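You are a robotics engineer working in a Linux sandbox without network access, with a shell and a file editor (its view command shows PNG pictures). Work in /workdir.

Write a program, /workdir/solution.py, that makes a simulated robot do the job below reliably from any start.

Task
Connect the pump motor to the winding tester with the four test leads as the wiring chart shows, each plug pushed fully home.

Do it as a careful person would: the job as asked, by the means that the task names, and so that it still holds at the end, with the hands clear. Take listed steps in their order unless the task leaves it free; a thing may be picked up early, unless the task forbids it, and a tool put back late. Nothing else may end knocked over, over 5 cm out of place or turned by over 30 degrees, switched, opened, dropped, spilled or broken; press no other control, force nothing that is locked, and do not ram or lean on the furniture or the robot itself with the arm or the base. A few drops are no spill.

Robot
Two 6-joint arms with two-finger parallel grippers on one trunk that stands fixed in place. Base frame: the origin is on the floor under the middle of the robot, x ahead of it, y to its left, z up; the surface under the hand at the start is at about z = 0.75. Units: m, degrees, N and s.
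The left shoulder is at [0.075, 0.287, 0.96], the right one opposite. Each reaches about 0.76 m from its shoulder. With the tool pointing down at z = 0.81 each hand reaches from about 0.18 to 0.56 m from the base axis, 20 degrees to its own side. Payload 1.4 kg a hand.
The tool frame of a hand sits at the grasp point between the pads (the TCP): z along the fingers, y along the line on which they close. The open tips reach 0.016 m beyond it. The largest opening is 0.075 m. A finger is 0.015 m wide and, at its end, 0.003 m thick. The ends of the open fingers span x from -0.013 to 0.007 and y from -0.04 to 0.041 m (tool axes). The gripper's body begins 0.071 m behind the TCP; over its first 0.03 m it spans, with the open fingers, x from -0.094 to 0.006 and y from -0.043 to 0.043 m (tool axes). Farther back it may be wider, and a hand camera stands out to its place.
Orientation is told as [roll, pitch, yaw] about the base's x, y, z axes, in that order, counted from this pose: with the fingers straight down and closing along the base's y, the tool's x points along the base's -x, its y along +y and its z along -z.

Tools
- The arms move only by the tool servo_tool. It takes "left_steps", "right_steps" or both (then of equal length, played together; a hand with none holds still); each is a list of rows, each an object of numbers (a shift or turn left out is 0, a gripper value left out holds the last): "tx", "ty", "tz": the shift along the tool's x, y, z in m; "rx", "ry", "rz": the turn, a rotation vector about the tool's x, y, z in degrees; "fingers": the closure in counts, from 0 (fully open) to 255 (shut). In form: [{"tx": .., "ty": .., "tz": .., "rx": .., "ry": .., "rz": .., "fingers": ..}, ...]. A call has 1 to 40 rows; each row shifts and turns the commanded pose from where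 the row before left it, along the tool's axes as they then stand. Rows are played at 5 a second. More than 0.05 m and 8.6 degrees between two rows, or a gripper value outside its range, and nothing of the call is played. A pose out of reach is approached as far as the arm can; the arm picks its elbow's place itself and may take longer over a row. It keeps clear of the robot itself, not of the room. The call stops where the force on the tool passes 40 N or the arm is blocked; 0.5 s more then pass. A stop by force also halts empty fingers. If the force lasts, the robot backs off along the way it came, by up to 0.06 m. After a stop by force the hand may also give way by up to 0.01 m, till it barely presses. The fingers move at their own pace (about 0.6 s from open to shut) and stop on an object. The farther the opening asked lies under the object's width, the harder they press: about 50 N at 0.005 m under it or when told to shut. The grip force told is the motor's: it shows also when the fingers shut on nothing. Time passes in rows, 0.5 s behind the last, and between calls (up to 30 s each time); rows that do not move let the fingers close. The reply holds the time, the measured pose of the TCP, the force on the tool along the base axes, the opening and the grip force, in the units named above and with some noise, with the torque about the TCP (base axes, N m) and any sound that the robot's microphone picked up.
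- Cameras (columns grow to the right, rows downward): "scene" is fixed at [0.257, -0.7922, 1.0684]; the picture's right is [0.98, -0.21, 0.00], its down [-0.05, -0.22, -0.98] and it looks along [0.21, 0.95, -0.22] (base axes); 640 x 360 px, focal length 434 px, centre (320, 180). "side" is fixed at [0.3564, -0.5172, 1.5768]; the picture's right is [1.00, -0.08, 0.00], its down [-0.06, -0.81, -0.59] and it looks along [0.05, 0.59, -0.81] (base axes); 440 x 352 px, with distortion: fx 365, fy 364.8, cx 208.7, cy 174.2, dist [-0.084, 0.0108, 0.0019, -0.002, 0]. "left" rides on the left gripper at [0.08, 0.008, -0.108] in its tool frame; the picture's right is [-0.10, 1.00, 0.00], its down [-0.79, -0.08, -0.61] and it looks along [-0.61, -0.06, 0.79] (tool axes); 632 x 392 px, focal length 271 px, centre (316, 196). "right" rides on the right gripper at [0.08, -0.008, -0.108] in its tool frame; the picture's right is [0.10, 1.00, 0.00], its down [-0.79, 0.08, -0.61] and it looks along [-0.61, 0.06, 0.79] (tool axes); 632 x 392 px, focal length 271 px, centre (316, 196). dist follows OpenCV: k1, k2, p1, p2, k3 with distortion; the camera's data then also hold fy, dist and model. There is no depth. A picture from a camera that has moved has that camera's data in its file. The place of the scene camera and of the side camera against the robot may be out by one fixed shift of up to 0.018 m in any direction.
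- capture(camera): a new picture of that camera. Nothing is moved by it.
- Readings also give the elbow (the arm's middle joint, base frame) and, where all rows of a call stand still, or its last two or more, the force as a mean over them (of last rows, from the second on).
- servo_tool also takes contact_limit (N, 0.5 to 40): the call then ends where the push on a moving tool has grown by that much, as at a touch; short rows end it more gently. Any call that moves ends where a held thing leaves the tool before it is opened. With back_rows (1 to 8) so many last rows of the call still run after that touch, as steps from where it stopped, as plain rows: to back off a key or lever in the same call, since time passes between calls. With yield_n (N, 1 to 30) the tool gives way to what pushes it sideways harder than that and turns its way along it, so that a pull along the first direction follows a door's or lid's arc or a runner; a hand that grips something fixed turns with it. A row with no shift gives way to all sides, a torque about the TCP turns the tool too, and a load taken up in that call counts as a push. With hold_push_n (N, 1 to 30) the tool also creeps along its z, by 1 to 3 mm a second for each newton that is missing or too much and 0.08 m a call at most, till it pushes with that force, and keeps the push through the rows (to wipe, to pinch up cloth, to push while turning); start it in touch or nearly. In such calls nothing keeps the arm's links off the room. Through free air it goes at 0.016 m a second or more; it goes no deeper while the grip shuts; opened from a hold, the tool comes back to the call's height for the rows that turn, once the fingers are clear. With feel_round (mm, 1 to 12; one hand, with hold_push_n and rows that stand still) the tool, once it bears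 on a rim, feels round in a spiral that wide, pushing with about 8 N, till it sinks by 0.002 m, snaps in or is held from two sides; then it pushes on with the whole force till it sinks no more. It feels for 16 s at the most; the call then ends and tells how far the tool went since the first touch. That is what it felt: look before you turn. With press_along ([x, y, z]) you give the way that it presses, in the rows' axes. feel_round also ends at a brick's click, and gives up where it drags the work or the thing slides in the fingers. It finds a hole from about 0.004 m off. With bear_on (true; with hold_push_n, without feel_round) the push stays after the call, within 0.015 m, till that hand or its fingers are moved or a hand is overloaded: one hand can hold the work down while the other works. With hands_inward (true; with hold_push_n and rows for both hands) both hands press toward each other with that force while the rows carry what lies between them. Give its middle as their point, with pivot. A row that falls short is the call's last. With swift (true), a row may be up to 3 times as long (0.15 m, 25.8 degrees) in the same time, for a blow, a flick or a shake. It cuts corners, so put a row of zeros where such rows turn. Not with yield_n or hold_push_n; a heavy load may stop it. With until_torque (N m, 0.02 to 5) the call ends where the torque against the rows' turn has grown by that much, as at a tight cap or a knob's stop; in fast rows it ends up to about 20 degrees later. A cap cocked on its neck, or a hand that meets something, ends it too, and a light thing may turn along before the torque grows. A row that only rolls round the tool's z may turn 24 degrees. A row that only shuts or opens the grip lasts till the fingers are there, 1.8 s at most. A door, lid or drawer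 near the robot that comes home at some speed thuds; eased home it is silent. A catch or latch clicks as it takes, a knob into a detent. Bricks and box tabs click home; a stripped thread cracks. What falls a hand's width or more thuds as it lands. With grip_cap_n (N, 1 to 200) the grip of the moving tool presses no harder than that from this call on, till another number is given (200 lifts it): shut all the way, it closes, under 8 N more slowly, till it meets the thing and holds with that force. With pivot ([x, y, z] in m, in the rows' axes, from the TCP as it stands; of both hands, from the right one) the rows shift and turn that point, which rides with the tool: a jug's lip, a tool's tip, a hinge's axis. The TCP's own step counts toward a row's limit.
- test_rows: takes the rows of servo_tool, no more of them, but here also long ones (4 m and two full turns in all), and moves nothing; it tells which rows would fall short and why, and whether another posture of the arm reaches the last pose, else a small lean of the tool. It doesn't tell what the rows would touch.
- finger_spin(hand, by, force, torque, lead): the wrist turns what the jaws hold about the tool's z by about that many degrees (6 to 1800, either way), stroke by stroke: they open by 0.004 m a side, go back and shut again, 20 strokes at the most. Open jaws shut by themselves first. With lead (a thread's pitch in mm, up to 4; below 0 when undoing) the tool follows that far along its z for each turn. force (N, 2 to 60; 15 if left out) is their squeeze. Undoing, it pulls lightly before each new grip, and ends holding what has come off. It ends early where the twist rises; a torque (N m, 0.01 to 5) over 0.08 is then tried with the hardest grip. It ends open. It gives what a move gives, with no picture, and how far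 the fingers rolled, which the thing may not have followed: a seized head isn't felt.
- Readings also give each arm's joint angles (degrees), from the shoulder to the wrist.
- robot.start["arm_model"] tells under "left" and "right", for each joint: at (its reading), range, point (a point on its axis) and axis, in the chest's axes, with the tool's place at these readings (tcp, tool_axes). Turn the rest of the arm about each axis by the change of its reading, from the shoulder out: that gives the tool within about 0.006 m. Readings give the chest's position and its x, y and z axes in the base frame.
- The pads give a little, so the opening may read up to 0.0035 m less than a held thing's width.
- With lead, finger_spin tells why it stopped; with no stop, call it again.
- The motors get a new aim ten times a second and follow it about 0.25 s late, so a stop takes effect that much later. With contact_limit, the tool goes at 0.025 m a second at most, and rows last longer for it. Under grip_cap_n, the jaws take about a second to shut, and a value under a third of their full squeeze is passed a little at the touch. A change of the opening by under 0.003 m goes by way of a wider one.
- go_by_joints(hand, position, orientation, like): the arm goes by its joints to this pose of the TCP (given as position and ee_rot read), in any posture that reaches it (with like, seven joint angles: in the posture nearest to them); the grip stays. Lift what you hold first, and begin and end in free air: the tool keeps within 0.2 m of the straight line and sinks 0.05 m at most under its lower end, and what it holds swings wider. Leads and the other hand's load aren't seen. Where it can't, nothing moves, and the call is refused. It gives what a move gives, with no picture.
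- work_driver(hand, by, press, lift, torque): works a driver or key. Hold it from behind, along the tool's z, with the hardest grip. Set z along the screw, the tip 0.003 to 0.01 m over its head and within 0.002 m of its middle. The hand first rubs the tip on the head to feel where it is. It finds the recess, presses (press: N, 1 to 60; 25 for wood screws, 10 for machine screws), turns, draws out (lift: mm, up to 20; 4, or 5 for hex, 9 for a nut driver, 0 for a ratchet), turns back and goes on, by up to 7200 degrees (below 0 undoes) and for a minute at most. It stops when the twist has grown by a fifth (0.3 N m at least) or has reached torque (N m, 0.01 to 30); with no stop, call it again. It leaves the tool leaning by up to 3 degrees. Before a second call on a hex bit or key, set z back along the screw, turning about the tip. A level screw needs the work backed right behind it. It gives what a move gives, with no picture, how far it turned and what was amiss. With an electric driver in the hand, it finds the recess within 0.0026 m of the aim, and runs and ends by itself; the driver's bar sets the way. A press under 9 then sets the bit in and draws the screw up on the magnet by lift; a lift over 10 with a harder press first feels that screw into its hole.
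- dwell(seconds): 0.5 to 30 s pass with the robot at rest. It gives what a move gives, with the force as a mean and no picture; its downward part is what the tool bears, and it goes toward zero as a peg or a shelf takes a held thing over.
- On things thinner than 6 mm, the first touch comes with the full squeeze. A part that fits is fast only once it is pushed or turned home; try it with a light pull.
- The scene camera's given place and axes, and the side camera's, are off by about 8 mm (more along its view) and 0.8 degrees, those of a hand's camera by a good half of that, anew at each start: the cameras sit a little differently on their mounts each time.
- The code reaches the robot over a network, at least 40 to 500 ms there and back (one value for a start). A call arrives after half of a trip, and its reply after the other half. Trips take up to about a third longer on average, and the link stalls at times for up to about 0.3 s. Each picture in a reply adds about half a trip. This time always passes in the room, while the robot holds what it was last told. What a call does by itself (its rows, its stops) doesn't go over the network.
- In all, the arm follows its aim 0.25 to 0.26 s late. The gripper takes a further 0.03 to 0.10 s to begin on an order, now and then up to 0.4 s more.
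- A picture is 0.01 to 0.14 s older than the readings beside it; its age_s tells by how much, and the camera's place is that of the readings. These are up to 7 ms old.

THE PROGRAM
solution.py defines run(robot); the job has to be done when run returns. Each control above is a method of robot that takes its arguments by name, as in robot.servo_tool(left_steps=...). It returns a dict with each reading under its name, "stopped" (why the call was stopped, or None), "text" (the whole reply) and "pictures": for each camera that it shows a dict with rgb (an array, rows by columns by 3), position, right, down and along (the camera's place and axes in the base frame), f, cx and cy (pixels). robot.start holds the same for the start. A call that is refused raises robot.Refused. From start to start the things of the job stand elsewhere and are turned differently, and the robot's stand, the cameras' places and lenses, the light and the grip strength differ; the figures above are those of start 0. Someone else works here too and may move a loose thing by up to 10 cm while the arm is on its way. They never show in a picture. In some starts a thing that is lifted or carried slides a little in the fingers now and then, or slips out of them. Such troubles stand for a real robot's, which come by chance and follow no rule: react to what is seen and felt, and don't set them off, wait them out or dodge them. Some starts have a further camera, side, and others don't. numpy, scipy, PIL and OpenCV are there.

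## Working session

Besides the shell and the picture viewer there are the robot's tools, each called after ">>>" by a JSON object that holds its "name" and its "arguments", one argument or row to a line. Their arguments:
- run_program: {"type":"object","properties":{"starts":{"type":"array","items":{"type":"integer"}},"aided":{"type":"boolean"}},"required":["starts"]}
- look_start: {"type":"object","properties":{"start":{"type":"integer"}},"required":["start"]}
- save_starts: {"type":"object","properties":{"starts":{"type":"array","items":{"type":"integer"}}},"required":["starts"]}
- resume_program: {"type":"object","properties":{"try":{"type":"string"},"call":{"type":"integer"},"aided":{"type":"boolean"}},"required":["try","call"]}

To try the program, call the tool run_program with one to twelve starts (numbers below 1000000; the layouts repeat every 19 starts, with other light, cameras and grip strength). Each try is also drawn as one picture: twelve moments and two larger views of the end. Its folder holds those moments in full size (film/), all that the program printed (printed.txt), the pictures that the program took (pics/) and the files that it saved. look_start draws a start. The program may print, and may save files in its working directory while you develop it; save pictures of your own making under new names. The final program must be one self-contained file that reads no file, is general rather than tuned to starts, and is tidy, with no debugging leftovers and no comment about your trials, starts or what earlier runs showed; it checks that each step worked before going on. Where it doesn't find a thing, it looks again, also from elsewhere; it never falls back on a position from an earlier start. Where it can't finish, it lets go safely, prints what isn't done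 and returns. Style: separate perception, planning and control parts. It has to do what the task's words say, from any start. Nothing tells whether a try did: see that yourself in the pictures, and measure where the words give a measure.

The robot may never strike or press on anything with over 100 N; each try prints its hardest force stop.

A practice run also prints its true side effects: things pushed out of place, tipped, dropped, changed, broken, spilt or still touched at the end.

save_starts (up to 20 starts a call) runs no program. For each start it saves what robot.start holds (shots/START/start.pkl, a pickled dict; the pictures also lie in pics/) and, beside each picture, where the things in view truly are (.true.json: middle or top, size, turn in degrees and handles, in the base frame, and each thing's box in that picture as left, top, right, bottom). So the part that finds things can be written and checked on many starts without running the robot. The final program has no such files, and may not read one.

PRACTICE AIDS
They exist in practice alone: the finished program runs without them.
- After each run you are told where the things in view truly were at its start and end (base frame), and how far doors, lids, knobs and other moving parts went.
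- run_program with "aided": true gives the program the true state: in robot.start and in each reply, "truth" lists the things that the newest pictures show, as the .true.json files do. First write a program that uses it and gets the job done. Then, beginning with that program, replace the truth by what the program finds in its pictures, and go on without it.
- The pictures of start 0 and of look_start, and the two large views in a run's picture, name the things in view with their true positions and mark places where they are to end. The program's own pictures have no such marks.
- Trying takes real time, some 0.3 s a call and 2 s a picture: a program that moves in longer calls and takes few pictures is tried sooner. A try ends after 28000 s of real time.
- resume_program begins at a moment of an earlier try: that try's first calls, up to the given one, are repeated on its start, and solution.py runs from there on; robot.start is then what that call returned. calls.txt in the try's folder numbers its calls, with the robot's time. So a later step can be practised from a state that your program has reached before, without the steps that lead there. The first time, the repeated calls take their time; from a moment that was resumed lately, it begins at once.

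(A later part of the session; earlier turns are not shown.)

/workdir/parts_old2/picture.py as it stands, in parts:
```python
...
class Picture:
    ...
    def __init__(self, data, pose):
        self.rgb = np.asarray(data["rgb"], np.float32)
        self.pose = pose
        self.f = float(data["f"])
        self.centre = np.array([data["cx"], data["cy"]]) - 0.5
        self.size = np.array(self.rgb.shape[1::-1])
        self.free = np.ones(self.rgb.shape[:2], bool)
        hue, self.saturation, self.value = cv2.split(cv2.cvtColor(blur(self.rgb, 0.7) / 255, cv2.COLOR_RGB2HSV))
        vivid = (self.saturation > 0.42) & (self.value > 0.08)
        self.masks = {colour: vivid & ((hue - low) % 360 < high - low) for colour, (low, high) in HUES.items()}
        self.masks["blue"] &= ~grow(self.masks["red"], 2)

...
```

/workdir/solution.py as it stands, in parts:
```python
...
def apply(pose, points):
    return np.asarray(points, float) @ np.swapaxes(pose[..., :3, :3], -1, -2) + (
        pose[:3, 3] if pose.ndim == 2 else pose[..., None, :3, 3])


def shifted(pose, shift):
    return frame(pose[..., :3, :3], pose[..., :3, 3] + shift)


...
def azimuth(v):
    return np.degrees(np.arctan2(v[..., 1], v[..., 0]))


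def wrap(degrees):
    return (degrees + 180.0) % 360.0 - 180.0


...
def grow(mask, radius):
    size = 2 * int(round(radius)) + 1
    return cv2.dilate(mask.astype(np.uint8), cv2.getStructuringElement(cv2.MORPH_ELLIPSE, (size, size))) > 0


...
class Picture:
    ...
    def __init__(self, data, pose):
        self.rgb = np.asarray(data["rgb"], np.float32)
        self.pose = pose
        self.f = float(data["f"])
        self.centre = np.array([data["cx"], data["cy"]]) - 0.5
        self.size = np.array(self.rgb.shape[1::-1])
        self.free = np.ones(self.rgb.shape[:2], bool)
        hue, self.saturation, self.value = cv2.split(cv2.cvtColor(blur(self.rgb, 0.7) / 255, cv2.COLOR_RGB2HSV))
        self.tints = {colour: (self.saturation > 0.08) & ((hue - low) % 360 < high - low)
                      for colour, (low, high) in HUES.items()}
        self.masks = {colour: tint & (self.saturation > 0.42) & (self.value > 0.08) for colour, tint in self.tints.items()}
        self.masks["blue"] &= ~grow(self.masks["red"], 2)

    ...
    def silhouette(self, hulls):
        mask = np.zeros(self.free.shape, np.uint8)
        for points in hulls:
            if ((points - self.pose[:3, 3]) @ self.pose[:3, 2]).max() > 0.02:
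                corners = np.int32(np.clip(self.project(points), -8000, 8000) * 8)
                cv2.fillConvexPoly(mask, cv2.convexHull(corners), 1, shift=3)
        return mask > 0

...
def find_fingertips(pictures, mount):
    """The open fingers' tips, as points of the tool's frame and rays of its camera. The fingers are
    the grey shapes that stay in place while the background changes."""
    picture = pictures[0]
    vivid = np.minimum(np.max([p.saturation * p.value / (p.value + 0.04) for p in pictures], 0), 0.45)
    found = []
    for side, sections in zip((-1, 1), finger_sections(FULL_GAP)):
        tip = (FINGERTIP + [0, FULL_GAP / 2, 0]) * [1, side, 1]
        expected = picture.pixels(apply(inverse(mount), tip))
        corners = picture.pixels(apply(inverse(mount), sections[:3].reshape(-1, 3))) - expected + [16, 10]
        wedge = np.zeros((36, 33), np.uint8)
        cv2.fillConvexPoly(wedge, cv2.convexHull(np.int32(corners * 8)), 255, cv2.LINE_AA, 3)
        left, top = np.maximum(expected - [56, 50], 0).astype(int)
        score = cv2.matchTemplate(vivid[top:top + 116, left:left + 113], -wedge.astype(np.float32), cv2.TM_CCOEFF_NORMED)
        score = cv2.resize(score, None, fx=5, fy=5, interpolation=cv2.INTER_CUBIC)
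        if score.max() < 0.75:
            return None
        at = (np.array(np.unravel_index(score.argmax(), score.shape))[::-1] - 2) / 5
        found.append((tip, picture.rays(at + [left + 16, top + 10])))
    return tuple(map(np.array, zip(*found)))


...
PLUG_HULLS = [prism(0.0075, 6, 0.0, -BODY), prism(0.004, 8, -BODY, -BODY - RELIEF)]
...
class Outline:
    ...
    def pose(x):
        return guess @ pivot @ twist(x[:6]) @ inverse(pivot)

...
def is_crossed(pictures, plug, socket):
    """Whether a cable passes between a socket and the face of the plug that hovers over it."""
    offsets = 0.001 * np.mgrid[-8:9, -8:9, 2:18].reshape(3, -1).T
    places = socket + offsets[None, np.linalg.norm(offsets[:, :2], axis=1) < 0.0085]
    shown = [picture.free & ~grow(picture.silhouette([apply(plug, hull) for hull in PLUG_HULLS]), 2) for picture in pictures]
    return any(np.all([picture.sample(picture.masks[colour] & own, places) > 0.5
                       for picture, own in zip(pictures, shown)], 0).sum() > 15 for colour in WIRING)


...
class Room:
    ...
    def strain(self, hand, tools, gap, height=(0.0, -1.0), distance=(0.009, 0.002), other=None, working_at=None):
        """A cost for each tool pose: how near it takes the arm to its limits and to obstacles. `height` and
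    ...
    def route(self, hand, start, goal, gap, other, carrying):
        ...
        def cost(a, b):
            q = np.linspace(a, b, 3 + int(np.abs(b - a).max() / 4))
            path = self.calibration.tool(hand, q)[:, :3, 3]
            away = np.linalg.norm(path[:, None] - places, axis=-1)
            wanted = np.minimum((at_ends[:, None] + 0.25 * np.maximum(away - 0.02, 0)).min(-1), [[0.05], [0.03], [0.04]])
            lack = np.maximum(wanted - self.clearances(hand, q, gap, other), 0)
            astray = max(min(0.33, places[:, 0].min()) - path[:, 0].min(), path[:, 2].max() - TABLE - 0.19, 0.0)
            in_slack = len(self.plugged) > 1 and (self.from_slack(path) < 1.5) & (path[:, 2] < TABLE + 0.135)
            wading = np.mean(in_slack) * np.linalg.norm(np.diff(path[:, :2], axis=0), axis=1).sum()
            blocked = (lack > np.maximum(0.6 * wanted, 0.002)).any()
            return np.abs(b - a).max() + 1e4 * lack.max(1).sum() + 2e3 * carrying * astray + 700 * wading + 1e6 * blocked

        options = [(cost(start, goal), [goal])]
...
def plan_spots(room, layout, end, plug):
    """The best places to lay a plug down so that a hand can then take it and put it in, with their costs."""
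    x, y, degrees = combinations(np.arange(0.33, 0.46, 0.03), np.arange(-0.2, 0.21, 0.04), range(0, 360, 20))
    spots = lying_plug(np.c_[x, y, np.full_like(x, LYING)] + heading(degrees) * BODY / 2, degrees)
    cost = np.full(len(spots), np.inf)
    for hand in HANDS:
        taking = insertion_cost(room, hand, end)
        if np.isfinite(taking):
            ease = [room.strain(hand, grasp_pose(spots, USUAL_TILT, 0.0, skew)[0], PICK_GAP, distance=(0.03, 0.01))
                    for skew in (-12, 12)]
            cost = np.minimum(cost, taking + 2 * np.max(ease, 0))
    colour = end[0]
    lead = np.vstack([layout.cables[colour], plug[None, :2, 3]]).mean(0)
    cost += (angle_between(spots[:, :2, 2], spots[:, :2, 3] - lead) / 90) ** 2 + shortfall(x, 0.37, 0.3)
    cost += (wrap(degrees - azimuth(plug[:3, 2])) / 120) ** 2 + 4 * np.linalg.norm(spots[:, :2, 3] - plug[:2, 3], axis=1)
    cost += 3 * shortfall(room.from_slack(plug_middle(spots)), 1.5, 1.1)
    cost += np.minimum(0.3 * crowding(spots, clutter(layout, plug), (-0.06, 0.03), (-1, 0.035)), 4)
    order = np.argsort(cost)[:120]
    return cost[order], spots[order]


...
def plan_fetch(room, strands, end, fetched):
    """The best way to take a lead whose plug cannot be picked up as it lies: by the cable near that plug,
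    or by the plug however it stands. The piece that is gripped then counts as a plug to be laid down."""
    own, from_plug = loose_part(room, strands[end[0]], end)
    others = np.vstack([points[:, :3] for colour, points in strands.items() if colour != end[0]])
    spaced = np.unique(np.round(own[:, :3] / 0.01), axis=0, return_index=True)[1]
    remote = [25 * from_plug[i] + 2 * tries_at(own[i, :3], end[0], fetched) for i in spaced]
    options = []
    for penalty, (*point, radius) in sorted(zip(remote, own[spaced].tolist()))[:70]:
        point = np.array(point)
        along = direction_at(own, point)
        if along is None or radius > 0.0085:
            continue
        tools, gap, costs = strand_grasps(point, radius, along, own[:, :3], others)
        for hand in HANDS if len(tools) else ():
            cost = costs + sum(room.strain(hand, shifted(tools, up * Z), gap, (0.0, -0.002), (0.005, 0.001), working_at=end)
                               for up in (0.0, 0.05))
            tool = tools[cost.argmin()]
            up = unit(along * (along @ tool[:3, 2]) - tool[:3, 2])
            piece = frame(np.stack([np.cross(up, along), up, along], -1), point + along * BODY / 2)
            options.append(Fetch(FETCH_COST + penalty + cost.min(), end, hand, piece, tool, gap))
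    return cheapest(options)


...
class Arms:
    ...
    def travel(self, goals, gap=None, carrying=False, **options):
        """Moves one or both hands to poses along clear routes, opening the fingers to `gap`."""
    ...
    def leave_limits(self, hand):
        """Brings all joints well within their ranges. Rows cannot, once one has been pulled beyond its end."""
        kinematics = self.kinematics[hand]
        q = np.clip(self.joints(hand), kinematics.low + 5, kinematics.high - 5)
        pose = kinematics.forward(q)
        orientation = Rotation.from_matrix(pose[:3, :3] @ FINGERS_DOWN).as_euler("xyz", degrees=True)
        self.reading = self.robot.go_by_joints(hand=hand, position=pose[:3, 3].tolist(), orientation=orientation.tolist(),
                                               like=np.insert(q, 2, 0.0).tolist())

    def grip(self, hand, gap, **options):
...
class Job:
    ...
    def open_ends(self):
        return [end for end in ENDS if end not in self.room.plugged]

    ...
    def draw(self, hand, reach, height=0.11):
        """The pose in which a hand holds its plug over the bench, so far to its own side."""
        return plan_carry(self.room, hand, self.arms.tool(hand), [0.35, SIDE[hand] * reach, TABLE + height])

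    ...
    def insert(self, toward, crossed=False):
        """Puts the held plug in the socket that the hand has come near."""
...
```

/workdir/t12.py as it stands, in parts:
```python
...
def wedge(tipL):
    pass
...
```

```bash
cd /workdir && sed -n 1480,1760p solution.py
```

```text
        self.layout = None
        self.holds = []
        self.drift = {}
        self.latched, self.home = set(), set()  # the ends that were heard to snap in, and those also seen home
        self.tried, self.fetched = [], []
        self.covers = None  # pairs of leads of which the second lies across the first
        self.snagged, self.tugged = set(), set()  # loose ends that were held back, and their plugged ends
        self.repeats = Counter()

    @property
    def hold(self):
        """What was picked up last."""
        return self.holds[-1]

    # ---- Looking

    def look_with_both(self, pose):
        self.arms.travel({hand: mirrored(hand, *pose) for hand in HANDS}, gap=FULL_GAP)
        return {hand: self.arms.look(hand) for hand in HANDS}

    def sight_plate(self, hand, picture, name):
        """Looks for a plate in a picture and measures it for the calibration."""
        panel = self.panels[name]
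        if name in self.calibration.places:
            guess, score = panel.search(picture, self.calibration.device(name), (0.04, 0.04), range(-8, 9, 4))
        else:
            guess = frame(np.eye(3), [0.55, 0.0, TABLE + PLATE_HEIGHT[name]])
            guess, score = panel.search(picture, guess, (0.12, 0.42), range(-24, 25, 4))
        found = panel.align(picture, guess) if score > 0.42 else None
        if found and found[2] > 0.86:
            self.calibration.add_plate(hand, self.arms.joints(hand), name, *found[:2])

    def survey(self):
        """Finds both devices and calibrates the arms on them."""
        pictures = []
        for pose in self.SURVEY + self.WIDER_SURVEY:
            if pose in self.WIDER_SURVEY and len(self.calibration.places) == len(SOCKETS):
                break
            with contextlib.suppress(Setback):
                pictures.append(self.look_with_both(pose))
                for hand, name in itertools.product(HANDS, SOCKETS):
                    self.sight_plate(hand, pictures[-1][hand], name)
                self.calibration.fit()
        pictures.append(self.look_with_both(self.LOOKOUTS[0]))
        for hand in HANDS:
            tips = find_fingertips([pair[hand] for pair in pictures], self.calibration.mounts[hand])
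            if tips:
                self.calibration.add_tips(hand, *tips)
        self.calibration.fit()
        return len(self.calibration.places) == len(SOCKETS)

    def true_tool(self, hand):
        """The tool's pose, with the drift from the calibration that the last sight of a plate has shown."""
        return self.drift.get(hand, np.eye(4)) @ self.arms.tool(hand)

    def anchored_look(self, hand, device):
        """A picture whose camera is placed by the plate in it, if the plate can be made out."""
        picture = self.arms.look(hand)
        calibrated, plate = picture.pose, self.calibration.device(device)
        picture.pose = self.drift.get(hand, np.eye(4)) @ calibrated
        found = self.panels[device].align(picture, plate)
        if found and found[2] > 0.8:
            in_camera, information, _ = found
            if hand not in self.drift:
                self.calibration.add_plate(hand, self.arms.joints(hand), device, in_camera, information)
            picture.anchor(plate, in_camera, information)
            self.drift[hand] = picture.pose @ inverse(calibrated)
        return picture

    def read_table(self, pictures):
        """The loose plugs and the cables that these pictures show."""
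        plugs = {colour: [] for colour in WIRING}
        for colour, own in plugs.items():
            found = [f for picture in pictures for f in find_plugs(picture, colour, *BENCH)]
            for plug, score in sorted(found, key=lambda f: -f[1]):
                middle = plug_middle(plug)
                free = all(box_distance(middle, *box) > 0.003 for box in self.room.boxes(None))
                if free and score > 0.9 and all(np.linalg.norm(middle - plug_middle(known)) > 0.014 for known in own):
                    own.append(plug)
        cables = {colour: np.vstack([find_cables(picture, colour, own) for picture in pictures])
                  for colour, own in plugs.items()}
        return Layout(plugs, cables, pictures)

    def next_step(self):
        """Looks over the table, from more places if need be, for a way to go on with the next open end.
        An end that has given much trouble waits for the others."""
        ends = sorted(self.open_ends(), key=lambda end: sum(step.end == end for step in self.tried + 2 * self.fetched) // 7)
        pictures = []
        for pose in self.LOOKOUTS if ends else ():
            pictures += self.look_with_both(pose).values()
            self.layout = self.read_table(pictures)
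            if self.covers is None:
                self.covers = set().union(*map(find_covers, pictures))
            step = plan_step(self.room, self.layout, ends[0], self.tried)
            if step and step.cost < FETCH_COST:
                return step
        strands = {colour: find_strands(pictures, colour) for colour in WIRING}
        for end in ends:
            step = cheapest([plan_step(self.room, self.layout, end, self.tried),
                             plan_fetch(self.room, strands, end, self.fetched)])
            if step:
                return step
        return None

    def open_ends(self):
        return [end for end in ENDS if end not in self.room.plugged]

    def is_loose(self, colour):
        return all(end[0] != colour for end in self.room.plugged)

    def find_again(self, hand, colour, plug):
        """A loose plug's pose from close by, and its incline."""
        picture, place = self.arms.look(hand), plug_middle(plug)
        for found, _ in find_plugs(picture, colour, place - 0.06, place + 0.06):
            if np.linalg.norm(plug_middle(found) - place) < 0.014:
                incline = find_incline([picture, *self.layout.pictures], colour, found)
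                if angle_between(found[:3, 2], plug[:3, 2]) < 15 + incline:
                    return found, incline
        raise Setback("the plug is not where it was")

    def locate(self):
        """The held plug's pose as both hands' cameras see it against the plate, the poorer agreement, and
        whether a cable passes under it."""
        hand, end, _, pose = self.hold
        width = self.arms.held_width(hand)
        if not is_plug(width):
            raise Setback("the plug has slipped out")
        pictures = [self.anchored_look(seeing, end[1]) for seeing in (hand, OTHER[hand])]
        plug, seen = fit_held_plug(pictures, end[0], self.true_tool(hand) @ pose, width)
        if seen[:, 1].max() < 0.55:
            raise Setback("the plug cannot be made out in the fingers")
        return plug, seen[seen[:, 0] > 0.1, 1].min(initial=1.0), is_crossed(pictures, plug, self.room.socket(*end))

    def see_hold(self):
        """Takes note of how the plug sits in the fingers, which must be much as it was gripped.
        Tells whether a cable passes under it."""
        plug, agreement, crossed = self.locate()
        pose = between_fingers(inverse(self.true_tool(self.hold.hand)) @ plug)
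        slide = (inverse(self.hold.gripped) @ pose)[:3, 3]
        if agreement < 0.5 or np.abs(slide - 0.001 * Y).max() > 0.0055:
            raise Setback("the plug has slid in the fingers")
        self.holds[-1] = self.hold._replace(pose=frame(self.hold.gripped[:3, :3], pose[:3, 3]))
        return crossed

    def pin_tip(self):
        """Where the held plug's pin ends, from the mouth of its socket."""
        return apply(self.locate()[0], PIN * Z) - self.room.socket(*self.hold.end)

    def plug_height(self, picture, end):
        """How far a plug stands out of its socket: infinite if it is not there, None if the view is blocked."""
        socket = self.room.socket(*end)
        plug, [(visible, agreement)] = fit_plug([picture], end[0], standing_plug(socket, 0.0), STANDING)
        if visible < 0.5:
            return None
        return plug[2, 3] - socket[2] if agreement > 0.75 else np.inf

    # ---- Handling

    def rest(self, hand):
        self.arms.travel({hand: mirrored(hand, *self.REST)})

    def pick(self, step):
        """Grips a lying plug and lifts it."""
        arms, hand, plug = self.arms, step.hand, step.plug
        self.tried.append(step)
        if not self.holds:
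            self.rest(OTHER[hand])
        arms.travel({hand: shifted(grasp_pose(plug, *step.grasp)[0], 0.035 * Z)}, gap=PICK_GAP)
        plug, incline = self.find_again(hand, step.end[0], plug)
        tool, in_hand = grasp_pose(plug, *step.grasp, incline)
        if incline and not np.isfinite(grasp_costs(self.room, hand, tool[None])[0]):
            raise Setback("the plug cannot be gripped as it lies")
        arms.settle(hand, shifted(tool, 0.018 * Z), 0.0012)
        height = arms.lower(hand, tool, 0.0065)
        if height > 0.008:
            raise Setback("a finger came down on something")
        arms.grip(hand, 0.0)
        if not is_plug(arms.held_width(hand)):
            arms.grip(hand, PICK_GAP)
            raise Setback("the grip is not on the plug")
        self.holds.append(Hold(hand, step.end, in_hand, in_hand))
        if not arms.nudge(hand, 0.045 * Z) or not is_plug(arms.held_width(hand)):
            raise Setback("the plug did not come up")

    def fetch(self, step):
        """Takes a lead by its cable, lightly enough for it to slip if it is caught, and lays it in the open."""
        arms, hand = self.arms, step.hand
        self.fetched.append(step)
        self.tried = [earlier for earlier in self.tried if earlier.end[0] != step.end[0]]
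        self.rest(OTHER[hand])
        arms.travel({hand: shifted(step.tool, 0.05 * Z)}, gap=step.gap)
        arms.settle(hand, shifted(step.tool, 0.02 * Z), 0.0012)
        arms.lower(hand, step.tool, 0.004)
        arms.grip(hand, 0.0, grip_cap_n=self.LIGHT_GRIP)
        in_hand = inverse(step.tool) @ step.plug
        self.holds.append(Hold(hand, step.end, in_hand, in_hand))
        arms.nudge(hand, 0.05 * Z)
        self.lay_down()

    def lay_down(self, wanted=()):
        """Lays the held plug on the table, in one of the wanted spots if the hand can reach it."""
        arms, (hand, end, gripped, _) = self.arms, self.hold
        costs, spots = plan_spots(self.room, self.layout, end, arms.tool(hand) @ gripped)
        costs, spots = np.r_[np.full(len(wanted), -9.0), costs], np.array([*wanted, *spots])
        index = best(costs + laying_costs(self.room, hand, gripped, spots))
        if index is None:
            raise Setback("there is no place to lay the plug")
        tool = spots[index] @ inverse(gripped)
        arms.travel({hand: shifted(tool, 0.03 * Z)}, carrying=True)
        arms.lower(hand, tool, 0.002)
        self.release(PICK_GAP)
        arms.nudge(hand, 0.05 * Z)

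    def release(self, gap):
        self.arms.grip(self.holds.pop().hand, gap, grip_cap_n=self.FULL_GRIP)

    def draw(self, hand, reach, height=0.11):
        """The pose in which a hand holds its plug over the bench, so far to its own side."""
        return plan_carry(self.room, hand, self.arms.tool(hand), [0.35, SIDE[hand] * reach, TABLE + height])

    def uncover(self, under, over):
        """Draws a lead off the one that it lies across, and lays it down to the side. If they are woven
        together, the other hand draws the lower one the other way, and keeps it."""
        arms, outer = self.arms, "left" if self.layout.cables[over][:, 1].mean() > 0 else "right"
        inner, side = OTHER[outer], SIDE[outer]
        self.repeats[under, over] += 1
        step = plan_grip(self.room, self.layout, outer, over, self.tried)
        if not step:
            raise Setback("the upper lead cannot be gripped")
        self.pick(step)
        arms.travel({outer: self.draw(outer, side * step.plug[1, 3] + 0.38)}, carrying=True)
        if (over, under) in self.covers:
            arms.travel({inner: mirrored(inner, *self.MIDDLE_LOOKOUT)}, gap=FULL_GAP)
            self.layout = self.read_table([arms.look(inner)])
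            step = plan_grip(self.room, self.layout, inner, under, self.tried)
            if step:
                self.pick(step)
        for reach in (0.6, 0.76):
            arms.travel({hold.hand: self.draw(outer, reach) if hold.hand == outer else self.draw(inner, reach - 0.4, 0.15)
                         for hold in self.holds}, carrying=True)
        self.covers -= {(under, over), (over, under)}
        self.holds.reverse()
        self.lay_down(lying_plug([0.41, side * 0.32, LYING], np.array([-105.0, -90, -75]) * side))
        self.rest(outer)

    def lift_over(self, end):
        """Frees a lead that has fallen behind the device that it is plugged into, and is caught round its outer
        side: swings it over the top to the front. The plugged end is to be pushed home again."""
        arms, plugged = self.arms, other_end(end)
        hand = "left" if plugged[1] == "motor" else "right"
        step = plan_grip(self.room, self.layout, hand, end[0], self.tried)
        self.snagged.remove(end)
        self.tugged.add(plugged)
        self.home.discard(plugged)
        if not step:
            raise Setback("the caught lead cannot be gripped")
        self.pick(step._replace(end=end))
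        top = self.room.socket(*plugged) + (BODY + RELIEF) * Z
        for place in top + np.array(OVERHEAD) * [1, SIDE[hand], 1]:
            with contextlib.suppress(Setback):
                arms.travel({hand: plan_carry(self.room, hand, arms.tool(hand), place)}, contact_limit=self.TUG)
        self.lay_down()

    def heading_for(self, hand, in_hand, end):
        cost, toward = plan_insertion(self.room, hand, in_hand, end)
        if not np.isfinite(cost):
            raise Setback("the plug sits badly in the fingers")
        return toward

    def come_near(self, hand, in_hand, end, **options):
        """Brings a hand in front of a socket and the other one to watch it; returns the fingers' heading."""
        arms, watcher, socket = self.arms, OTHER[hand], self.room.socket(*end)
        toward = self.heading_for(hand, in_hand, end)
        home = upright(in_hand, socket, toward)
        arms.travel({hand: standoff(home)}, **options)
        view = plan_view(self.room, watcher, socket, toward + 110 * SIDE[watcher],
                         (self.calibration.joints(hand, shifted(home, PIN * Z))[0], HELD_GAP))
        if view is not None:
            arms.travel({watcher: view}, gap=SHUT_GAP)
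        self.drift = {}
        return toward
```

```bash
cd /workdir && sed -n 1760,2001p solution.py
```

```text
        return toward

    def push(self, rot, force):
        """Pushes the held plug down; tells whether it has snapped home."""
        arms, hand = self.arms, self.hold.hand
        snaps = arms.snaps
        arms.push(hand, frame(rot, arms.tool(hand)[:3, 3] - 0.003 * Z), self.hold.pose[:3, 3], force)
        return arms.snaps > snaps

    def ease(self, tool):
        self.arms.push(self.hold.hand, tool, self.hold.pose[:3, 3], 0.0)

    def try_hole(self, mouth):
        """Dips the pin to the tool's pose `mouth` and leans on it; returns where its tip has got to."""
        hand, drift = self.hold.hand, dict(self.drift)
        self.arms.line(hand, shifted(mouth, -0.005 * Z), 0.004, bearing=True)
        if self.push(mouth[:3, :3], self.LIGHT_PUSH):
            return -PIN * Z
        self.drift[hand] = shifted(drift.get(hand, np.eye(4)), Arms.FLEX * self.LIGHT_PUSH)
        tip = self.pin_tip()
        self.drift = drift
        return tip

    def push_home(self, mouth, forces=HARD_PUSHES):
        """Pushes the plug, whose pin is in its hole, harder until it has snapped in and bears on the plate,
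        and eases off."""
        snaps = self.arms.snaps
        for force in forces:
            self.push(mouth[:3, :3], force)
            if self.arms.reading["stopped"] or self.arms.snaps > snaps and force >= self.HARD_PUSHES[1]:
                break
        self.ease(shifted(mouth, -PIN * Z))
        return self.arms.snaps > snaps

    def sweep(self, mouth):
        """Draws the pin along the plate, across the socket, to take a cable away from there."""
        hand, end, _, _ = self.hold
        first, last = SWEEPS[self.repeats["sweep", end] % len(SWEEPS)]
        self.repeats["sweep", end] += 1
        for place in ((0, 0, 0.022), (*first, 0.022), (*first, 0.0), (*last, 0.0), (*last, 0.005)):
            goal = shifted(mouth, self.calibration.device(end[1])[:3, :3] @ place)
            self.arms.nudge(hand, (goal - self.arms.tool(hand))[:3, 3])

    def plug_in(self, toward, crossed):
        """Clears the socket of cables and tries the pin where its hole is likeliest until it goes in.
        Tells whether it has snapped home."""
        arms, (hand, end, _, _) = self.arms, self.hold
        socket, search = self.room.socket(*end), HoleSearch(toward)

        def over(height):
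            tool = upright(self.hold.pose, socket + np.r_[search.aim(), PIN + height], toward)
            return inverse(self.drift.get(hand, np.eye(4))) @ tool

        def hover(height):
            arms.settle(hand, over(height))
            return self.see_hold()

        hover(0.022)
        toward = self.heading_for(hand, self.hold.pose, end)
        crossed = crossed or hover(0.006)
        for _ in SWEEPS:
            if crossed:
                self.sweep(over(0.0))
                crossed = hover(0.006)
        for _ in range(5):
            arms.settle(hand, over(0.003), 0.0004)
            astray = (arms.tool(hand) - over(0.0))[:3, 3]
            mouth, snaps = shifted(arms.tool(hand), -astray[2] * Z), arms.snaps
            tip = self.try_hole(mouth)
            if arms.snaps > snaps:
                self.push_home(mouth, self.HARD_PUSHES[:2])
                return True
            if tip[2] < -0.0042 and np.linalg.norm(tip[:2]) < 0.006:
                if self.push_home(mouth):
                    return True
                tip = self.pin_tip()
                if tip[2] < -0.6 * PIN and np.linalg.norm(tip[:2]) < 0.0035:
                    return False
            self.ease(shifted(mouth, 0.003 * Z))
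            search.missed(search.aim() + astray[:2])
            hover(0.006)
        raise Setback("the pin does not find its hole")

    def let_go(self, snapped):
        """Opens the fingers around a plug that stands in its socket, draws them back and sees that it is home."""
        arms, (hand, end, _, _) = self.arms, self.hold
        self.room.plugged.add(end)
        if snapped:
            self.latched.add(end)
        self.release(FREE_GAP)
        back = -unit(arms.tool(hand)[:3, 2] * [1, 1, 0])
        arms.nudge(hand, 0.035 * back + 0.004 * Z)
        arms.nudge(hand, 0.04 * back + 0.04 * Z)
        height = self.plug_height(self.anchored_look(OTHER[hand], end[1]), end)
        self.calibration.fit()
        if end not in self.latched or height is not None and height > PROUD:
            raise Setback("the plug is not home")
        self.home.add(end)

    def insert(self, toward, crossed=False):
        """Puts the held plug in the socket that the hand has come near."""
        arms, (hand, end, _, _) = self.arms, self.hold
        try:
            snapped = self.plug_in(toward, crossed)
        except Setback:
            if not is_plug(arms.gap(hand)):
                self.room.plugged.add(end)
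                self.release(FREE_GAP)
            arms.nudge(hand, 0.02 * Z)
            arms.nudge(hand, 0.01 * Z - 0.05 * heading(toward))
            raise
        self.let_go(snapped)

    def unplugged(self, end):
        self.room.plugged.remove(end)
        self.latched.discard(end)

    def reseat(self, end):
        """Grips a plug that stands in its socket anew and pushes it home. If that has not helped before,
        a cable may be caught under it, so it is pulled out and put in again."""
        arms, socket = self.arms, self.room.socket(*end)
        self.repeats[end] += 1
        hand = min(HANDS, key=lambda hand: plan_insertion(self.room, hand, USUAL_HOLD, end)[0])
        toward = self.come_near(hand, USUAL_HOLD, end, gap=PICK_GAP)
        pictures = [self.anchored_look(seeing, end[1]) for seeing in (hand, OTHER[hand])]
        plug, seen = fit_plug(pictures, end[0], standing_plug(socket + 0.004 * Z, 0.0), STANDING)
        if seen[:, 1].max() < 0.7:
            self.unplugged(end)
            raise Setback("the plug is out of its socket")
        if end in self.latched - self.tugged and seen[:, 1].min() > 0.8 and plug[2, 3] - socket[2] < PROUD / 2:
            self.home.add(end)
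            return
        tool = inverse(self.drift.get(hand, np.eye(4))) @ upright(USUAL_HOLD, plug[:3, 3], toward)
        arms.settle(hand, shifted(tool, -0.03 * tool[:3, 2]), 0.0015)
        arms.settle(hand, tool, 0.0015)
        arms.grip(hand, 0.0)
        self.holds.append(Hold(hand, end, USUAL_HOLD, USUAL_HOLD))
        mouth = shifted(arms.tool(hand), (socket[2] + PIN - plug[2, 3]) * Z)
        gripped = is_plug(arms.held_width(hand))
        if gripped and self.repeats[end] > 1:
            arms.push(hand, mouth, USUAL_HOLD[:3, 3], -self.PULL)
            self.ease(shifted(mouth, 0.022 * Z))
            self.unplugged(end)
            arms.popped = False
            self.insert(toward, crossed=True)
        else:
            self.let_go(gripped and self.push_home(mouth, (self.LIGHT_PUSH, *self.HARD_PUSHES)))

    def withdraw(self):
        """Lays down what the hands still hold, a snagged lead where it came from, and brings them to rest."""
        arms = self.arms
        while self.holds:
            hand, end, _, _ = self.hold
            if len(self.holds) == 1:
                self.rest(OTHER[hand])
            self.repeats["laying"] += 1
            if arms.held_width(hand) > 0.002 and self.repeats["laying"] <= 3:
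                self.lay_down([step.plug for step in self.tried if step.end == end and end in self.snagged][-1:])
            else:
                self.release(PICK_GAP)
            self.repeats["laying"] = 0
        for hand in sorted(HANDS, key=lambda hand: -SIDE[hand] * arms.tool(hand)[1, 3]):
            if arms.tool(hand)[2, 3] < TABLE + 0.03:
                arms.nudge(hand, 0.05 * Z)
            self.rest(hand)

    def inspect(self):
        """Looks at all plugs that were put in, and takes back those that are not home any more."""
        popped, self.arms.popped = self.arms.popped, False
        for device, hand in (("motor", "left"), ("tester", "right")):
            unsure = [end for end in self.home if end[1] == device]
            for around in (180, 140, 220):
                view = unsure and plan_view(self.room, hand, self.calibration.device(device)[:3, 3], around,
                                            self.arms.state(OTHER[hand]))
                if unsure and view is not None:
                    self.arms.travel({hand: view}, gap=SHUT_GAP)
                    self.drift = {}
                    picture = self.anchored_look(hand, device)
                    heights = {end: self.plug_height(picture, end) for end in unsure}
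                    unsure = [end for end, height in heights.items() if height is None or height > PROUD]
            self.home -= set(unsure)
            if popped:
                self.latched -= set(unsure)
            self.rest(hand)

    def carry_out(self, step):
        """Does a step, or first what has to come before it."""
        colour = step.end[0]
        covering = [over for under, over in sorted(self.covers) if under == colour and self.is_loose(under)
                    and self.is_loose(over) and self.repeats[under, over] < 2]
        if isinstance(step, Fetch):
            self.fetch(step)
        elif step.end in self.snagged and not self.is_loose(colour):
            self.lift_over(step.end)
        elif covering:
            self.uncover(colour, covering[0])
        else:
            later = [end for end in ENDS[4:] if end[0] != colour and self.is_loose(end[0])]
            step = plan_clearing(self.room, self.layout, later, self.tried) or step
            self.pick(step)
            if step.spot is not None:
                self.lay_down([step.spot])
        if self.holds:
            hand, end, gripped, _ = self.hold
            self.insert(self.come_near(hand, gripped, end, carrying=True))

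    def work(self):
        """Goes on until all plugs are home or nothing more can be done. They are inspected at the end,
        and whenever one was heard to pop out."""
        for _ in range(70):
            try:
                self.withdraw()
                if self.arms.popped or len(self.home) == len(ENDS):
                    self.inspect()
                    if len(self.home) == len(ENDS):
                        return
                proud = [end for end in ENDS if end in self.room.plugged - self.home and self.repeats[end] < 4]
                step = None if proud else self.next_step()
                if proud:
                    self.reseat(proud[0])
                elif step:
                    self.carry_out(step)
                else:
                    return
            except HeldBack:
                self.snagged |= {end for hand, end, _, _ in self.holds
                                 if other_end(end) in self.room.plugged and is_plug(self.arms.gap(hand))}
            except (Setback, self.arms.robot.Refused, ValueError, cv2.error):
                continue


def run(robot):
    job = Job(robot)
    try:
        if job.survey():
            job.work()
        job.withdraw()
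    except (Setback, robot.Refused) as setback:
        print("Gave up:", setback)
    for colour, device in ENDS:
        if (colour, device) not in job.home:
            print(f"Not done: the {colour} lead is not plugged home in {WIRING[colour][device]} on the {device}.")
```

```bash
cd /workdir && cp -r parts parts_old10 && python3 - <<'EOF'
import re
def sub(path, old, new):
    s=open(path).read()
    assert s.count(old)==1,(path,old,s.count(old))
    open(path,'w').write(s.replace(old,new))
import glob
def where(old):
    r=[p for p in glob.glob('parts/*.py') if old in open(p).read()]
    assert len(r)==1,(old,r)
    return r[0]
E=[
("""        self.masks = {colour: tint & (self.saturation > 0.42) & (self.value > 0.08) for colour, tint in self.tints.items()}
""","""        vivid = (self.saturation > 0.42) & (self.value > 0.08)
        self.masks = {colour: tint & vivid for colour, tint in self.tints.items()}
"""),
("""        score = cv2.matchTemplate(vivid[top:top + 116, left:left + 113], -wedge.astype(np.float32), cv2.TM_CCOEFF_NORMED)
""","""        window = vivid[top:top + 116, left:left + 113]
        score = cv2.matchTemplate(window, -wedge.astype(np.float32), cv2.TM_CCOEFF_NORMED)
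"""),
("""    shown = [picture.free & ~grow(picture.silhouette([apply(plug, hull) for hull in PLUG_HULLS]), 2) for picture in pictures]
""","""    hulls = [apply(plug, hull) for hull in PLUG_HULLS]
    shown = [picture.free & ~grow(picture.silhouette(hulls), 2) for picture in pictures]
"""),
("""            wanted = np.minimum((at_ends[:, None] + 0.25 * np.maximum(away - 0.02, 0)).min(-1), [[0.05], [0.03], [0.04]])
""","""            wanted = (at_ends[:, None] + 0.25 * np.maximum(away - 0.02, 0)).min(-1)
            wanted = np.minimum(wanted, [[0.05], [0.03], [0.04]])
"""),
("""            return np.abs(b - a).max() + 1e4 * lack.max(1).sum() + 2e3 * carrying * astray + 700 * wading + 1e6 * blocked
""","""            return (np.abs(b - a).max() + 1e4 * lack.max(1).sum() + 2e3 * carrying * astray + 700 * wading
                    + 1e6 * blocked)
"""),
("""    cost += (wrap(degrees - azimuth(plug[:3, 2])) / 120) ** 2 + 4 * np.linalg.norm(spots[:, :2, 3] - plug[:2, 3], axis=1)
""","""    cost += (wrap(degrees - azimuth(plug[:3, 2])) / 120) ** 2
    cost += 4 * np.linalg.norm(spots[:, :2, 3] - plug[:2, 3], axis=1)
"""),
("""            cost = costs + sum(room.strain(hand, shifted(tools, up * Z), gap, (0.0, -0.002), (0.005, 0.001), working_at=end)
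                               for up in (0.0, 0.05))
""","""            cost = costs + sum(room.strain(hand, shifted(tools, up * Z), gap, (0.0, -0.002), (0.005, 0.001),
                                           working_at=end) for up in (0.0, 0.05))
"""),
("""        self.reading = self.robot.go_by_joints(hand=hand, position=pose[:3, 3].tolist(), orientation=orientation.tolist(),
                                               like=np.insert(q, 2, 0.0).tolist())
""","""        self.reading = self.robot.go_by_joints(hand=hand, position=pose[:3, 3].tolist(),
                                               orientation=orientation.tolist(), like=np.insert(q, 2, 0.0).tolist())
"""),
("""        ends = sorted(self.open_ends(), key=lambda end: sum(step.end == end for step in self.tried + 2 * self.fetched) // 7)
""","""        effort = Counter(step.end for step in self.tried + 2 * self.fetched)
        ends = sorted(self.open_ends(), key=lambda end: effort[end] // 7)
"""),
("""            arms.travel({hold.hand: self.draw(outer, reach) if hold.hand == outer else self.draw(inner, reach - 0.4, 0.15)
                         for hold in self.holds}, carrying=True)
""","""            drawn = {outer: (reach, 0.11), inner: (reach - 0.4, 0.15)}
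            arms.travel({hand: self.draw(hand, *drawn[hand]) for hand, _, _, _ in self.holds}, carrying=True)
"""),
]
for old,new in E: sub(where(old),old,new)
EOF
python3 final.py; awk 'length>120 {print FILENAME": "FNR": "length}' solution.py; python3 -c "
import solution as S, numpy as np
print(S.ENDS)
"; cat build.sh; cat parts/debug.py; cat sm.sh; cat ok.py
```

```text
unused def run
2008 lines; longest [(120, 1239), (120, 700), (119, 1351), (119, 1231), (119, 1197), (118, 1563), (118, 1428), (118, 1135), (118, 703), (118, 582), (118, 361), (117, 1421)]
[('red', 'motor'), ('red', 'tester'), ('yellow', 'motor'), ('yellow', 'tester'), ('blue', 'tester'), ('blue', 'motor'), ('green', 'tester'), ('green', 'motor')]
#!/bin/sh
# usage: build.sh main-part...
cd /workdir; cat parts/geo.py parts/facts.py parts/ink.py parts/picture.py parts/panel.py parts/plugs.py parts/strands.py parts/calib.py parts/plan.py parts/arms.py parts/job.py "$@" > solution.py


import pickle, time, traceback, sys
np.set_printoptions(precision=4, suppress=True, linewidth=220)
DBG = {"n": 0, "log": None, "calls": [], "img": 0, "t0": time.time()}


def trace(*a):
    if DBG["log"] is None: DBG["log"] = open("trace.txt", "w")
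    print("[%d]" % DBG["n"], *[np.round(v, 4) if isinstance(v, float) else str(v).replace("\n", "") for v in a], file=DBG["log"], flush=True)


def overlay(pictures, plug):
    ims = []
    for p in pictures:
        c = np.clip(p.project(plug_middle(plug)), [70, 70], p.size - 70).astype(int)
        im = p.rgb.copy(); im[~p.free] = im[~p.free] * 0.85 + [25, 0, 25]
        im = cv2.resize(im[c[1] - 70:c[1] + 70, c[0] - 70:c[0] + 70], None, fx=3, fy=3, interpolation=cv2.INTER_CUBIC)
        for hull in PLUG_HULLS[:2] + [prism(0.002, 8, PIN, 0)]:
            uv = (p.project(apply(plug, hull)) - c + 70) * 3 + 1
            cv2.polylines(im, [cv2.convexHull(np.int32(uv * 8))], True, (255, 0, 255), 1, cv2.LINE_8, 3)
        ims.append(im)
    DBG["img"] += 1
    cv2.imwrite("ov_%03d_%d.jpg" % (DBG["n"], DBG["img"]), np.clip(np.hstack(ims)[..., ::-1], 0, 255).astype(np.uint8))


def debug_locate(job):
    try: job.locate()
    except Setback as s: trace("locate failed", s)


class Spy:
    def __init__(s, robot):
        s.robot = robot; s.start = robot.start; s.Refused = robot.Refused
        DBG["calls"].append(("start", {}, {k: v for k, v in robot.start.items()}))

    def __getattr__(s, name):
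        def call(**k):
            r = getattr(s.robot, name)(**k); DBG["n"] += 1
            DBG["calls"].append((name, k, {a: ({c: {x: y for x, y in p.items() if x != "rgb"} for c, p in v.items()} if a == "pictures" else v) for a, v in r.items()}))
            if name == "servo_tool":
                hs = [h for h in HANDS if h + "_steps" in k]
                extra = [l for l in r["text"].split("\n") if not l.startswith(("left", "right", "chest", "clock", "stopped"))]
                trace("  servo", hs, len(k[hs[0] + "_steps"]), {a: b for a, b in k.items() if "steps" not in a and a != "press_along"} or "", "t", r["clock"], [(r[h + "_position"], r[h + "_wrist_force"], r[h + "_finger_gap"]) for h in hs], (r["stopped"] or "")[:100], extra or "")
            elif "truth" in r and "camera" in k:
                now = {(t["name"][0], tuple(t["centre"]), t["yaw"], t["tilt"]) for t in r["truth"] if t["name"].endswith("plug")}
                trace("  capture", k["camera"], sorted(now - DBG.setdefault("seen", set()))); DBG["seen"] |= now
            else:
                trace("  " + name, k)
            return r
        return call


plain_run = run


def run(robot):
    robot = Spy(robot)
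    try:
        plain_run(robot)
    except Exception:
        trace("CRASH", traceback.format_exc()); print("CRASH")
    finally:
        trace("END", time.time() - DBG["t0"], time.process_time())
        pickle.dump(DBG["calls"], open("calls.pkl", "wb"))
#!/bin/sh
# short summary of runs
for d in "$@"; do echo "== $d $(grep -E 'END' runs/$d/trace.txt)"; grep -E "UNTANGLE|LIFTOVER|FETCH|SWEEP|PULLED|STEP|SETBACK|CRASH|CAUGHT|MISSED|HOME|reseat|pushed|passed its limit|left the tool|leaves|thud|laid|blocked" runs/$d/trace.txt | python3 -c "
import sys,re
out=''
for l in sys.stdin:
    n=re.match(r'\[(\d+)\]',l); n=n[1] if n else '?'
    if 'STEP' in l:
        m=re.search(r\"STEP (\S+) \('(\w+)', '(\w+)'\) (\w+)\",l); out+='\n[%s] %s-%s %s c%.1f%s: '%(n,m[2],m[3][0],m[4][0].upper(),float(m[1]),'' if l.strip().endswith('False') else ' MOVE')
    elif 'UNTANGLE' in l: out+='UNTANGLE(%s) '%' '.join(w[:5] for w in l.split()[2:])
    elif 'FETCH' in l:
        m=re.search(r\"FETCH (\S+) \('(\w+)', '(\w+)'\) (\w+)\",l); out+='\n[%s] FETCH %s-%s %s c%.1f: '%(n,m[2],m[3][0],m[4][0].upper(),float(m[1]))
    elif 'LIFTOVER' in l: out+='LIFTOVER '
    elif 'SWEEP' in l: out+='SWEEP%s '%n
    elif 'PULLED' in l: out+='PULLED%s '%n
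    elif 'MISSED' in l: out+='x'
    elif 'CAUGHT' in l: out+='O '
    elif 'pushed' in l: w=l.split(); out+=w[2]+('! ' if w[3]=='True' else ' ')
    elif 'HOME' in l: out+='HOME '
    elif 'reseat' in l: out+='\n   [%s] reseat '%n
    elif 'laid' in l: out+='laid '
    elif 'SETBACK' in l: out+='<%s:%s> '%(n,l.split('SETBACK ')[1].strip()[:50])
    elif 'thud' in l: out+='THUD%s '%n
    elif 'passed its limit' in l: out+='FSTOP%s '%n
    elif 'left the tool' in l: out+='LOST%s '%n
    else: out+=l[:150]
print(out.strip())
"; done
"""true end state of runs: plugs that are not seated"""
import sys,glob,pickle,numpy as np
for run in sorted(sum((glob.glob(f'runs/{p}*') for p in sys.argv[1:]),[])):
    try: C=pickle.load(open(run+'/calls.pkl','rb'))
    except Exception as e: print(run,'no calls'); continue
    last={}
    for n,(name,k,r) in enumerate(C):
        for t in r.get('truth',[]):
            if t['name'].endswith('plug'): last.setdefault(t['name'],[]).append((n,t))
    bad=[]
    for name,ts in last.items():
        n=ts[-1][0]; cur=[t for m,t in ts if m==n]
        for t in cur:
            z=t['centre'][2]
            if t['tilt']>5 or not (0.8075<z<0.8095 or 0.8155<z<0.8175): bad.append((name[:3],n,t['centre'],t['tilt']))
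    print(run[5:],'L%d'%(int(run.split('start')[1])%19),len(C),bad or 'ok',open(run+'/printed.txt').read().count('Not done') or '')
```

>>> {"name": "run_program", "arguments": {
  "starts": [300,301]
}}

```text
start 300: the program ran to its end; ended at 613 s after 375 calls; force stops 0; side effects: none; picture: runs/025_start300/film.png
truly, at the start (base frame, m): red test lead middle [0.36, 0.216, 0.753]; red test plug middle [0.347, 0.055, 0.756], turned 175.0 degrees; red test plug middle [0.391, 0.051, 0.756], turned 175.0 degrees; blue test lead middle [0.324, -0.262, 0.752]; blue test plug middle [0.325, -0.096, 0.756], turned -8.0 degrees; blue test plug middle [0.369, -0.102, 0.756], turned -8.0 degrees; yellow test lead middle [0.42, 0.316, 0.753]; yellow test plug middle [0.394, 0.153, 0.756], turned 179.0 degrees; yellow test plug middle [0.438, 0.152, 0.756], turned 179.0 degrees; green test lead middle [0.451, -0.214, 0.753]; green test plug middle [0.421, -0.065, 0.756], turned 25.0 degrees; green test plug middle [0.461, -0.047, 0.756], turned 25.0 degrees
truly, at the end (base frame, m): red test lead middle [0.54, 0.084, 0.817]; red test plug middle [0.552, 0.18, 0.808], turned 92.0 degrees; red test plug middle [0.559, -0.04, 0.816], turned 83.0 degrees; blue test lead middle [0.55, 0.047, 0.833]; blue test plug middle [0.559, -0.08, 0.816], turned 88.0 degrees; blue test plug middle [0.552, 0.26, 0.808], turned 59.0 degrees; yellow test lead middle [0.534, 0.055, 0.823]; yellow test plug middle [0.559, -0.119, 0.816], turned 40.0 degrees; yellow test plug middle [0.552, 0.14, 0.808], turned 91.0 degrees; green test lead middle [0.545, 0.013, 0.842]; green test plug middle [0.559, -0.16, 0.816], turned 89.0 degrees; green test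 plug middle [0.552, 0.22, 0.808], turned 59.0 degrees

start 301: the program ran to its end; ended at 939 s after 545 calls; force stops 2, the hardest at 48 N; side effects: none; picture: runs/025_start301/film.png
truly, at the start (base frame, m): red test lead middle [0.396, 0.214, 0.754]; red test plug middle [0.319, 0.071, 0.756], turned 173.0 degrees; red test plug middle [0.365, 0.05, 0.757], turned 163.0 degrees; blue test lead middle [0.389, -0.308, 0.753]; blue test plug middle [0.328, -0.154, 0.756], turned 14.0 degrees; blue test plug middle [0.371, -0.144, 0.756], turned 11.0 degrees; yellow test lead middle [0.373, 0.21, 0.754]; yellow test plug middle [0.413, 0.047, 0.756], turned -157.0 degrees; yellow test plug middle [0.452, 0.067, 0.757], turned -158.0 degrees; green test lead middle [0.445, -0.313, 0.753]; green test plug middle [0.42, -0.151, 0.756], turned 10.0 degrees; green test plug middle [0.464, -0.148, 0.756], turned 0.0 degrees
truly, at the end (base frame, m): red test lead middle [0.518, 0.005, 0.823]; red test plug middle [0.559, -0.09, 0.816], turned -86.0 degrees; red test plug middle [0.552, 0.13, 0.811], turned -19.0 degrees; blue test lead middle [0.564, 0.033, 0.838]; blue test plug middle [0.552, 0.21, 0.808], turned -34.0 degrees; blue test plug middle [0.559, -0.13, 0.816], turned -89.0 degrees; yellow test lead middle [0.542, 0.018, 0.843]; yellow test plug middle [0.552, 0.091, 0.809], turned -88.0 degrees; yellow test plug middle [0.559, -0.169, 0.817], turned 2.0 degrees; green test lead middle [0.537, -0.042, 0.829]; green test plug middle [0.559, -0.21, 0.816], turned 29.0 degrees; green test plug middle [0.552, 0.17, 0.808], turned 35.0 degrees
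```

```bash
cd /workdir && ls runs/025_start301 && cat runs/025_start301/printed.txt && wc runs/025_start301/calls.txt && head -20 runs/025_start301/calls.txt && ls runs/025_start301/pics | wc -l
```

```text
calls.txt
film
film.png
pics
printed.txt
solution.py
  545  2180 11864 runs/025_start301/calls.txt
1 1.6 s servo_tool
2 1.7 s capture
3 1.9 s capture
4 5.1 s servo_tool
5 5.2 s capture
6 5.4 s capture
7 10.0 s servo_tool
8 10.1 s capture
9 10.3 s capture
10 13.5 s servo_tool
11 13.6 s capture
12 13.8 s capture
13 15.9 s servo_tool
14 16.0 s capture
15 16.2 s capture
16 18.9 s servo_tool
17 19.1 s capture
18 19.2 s capture
19 21.2 s servo_tool
20 23.0 s servo_tool
338
```

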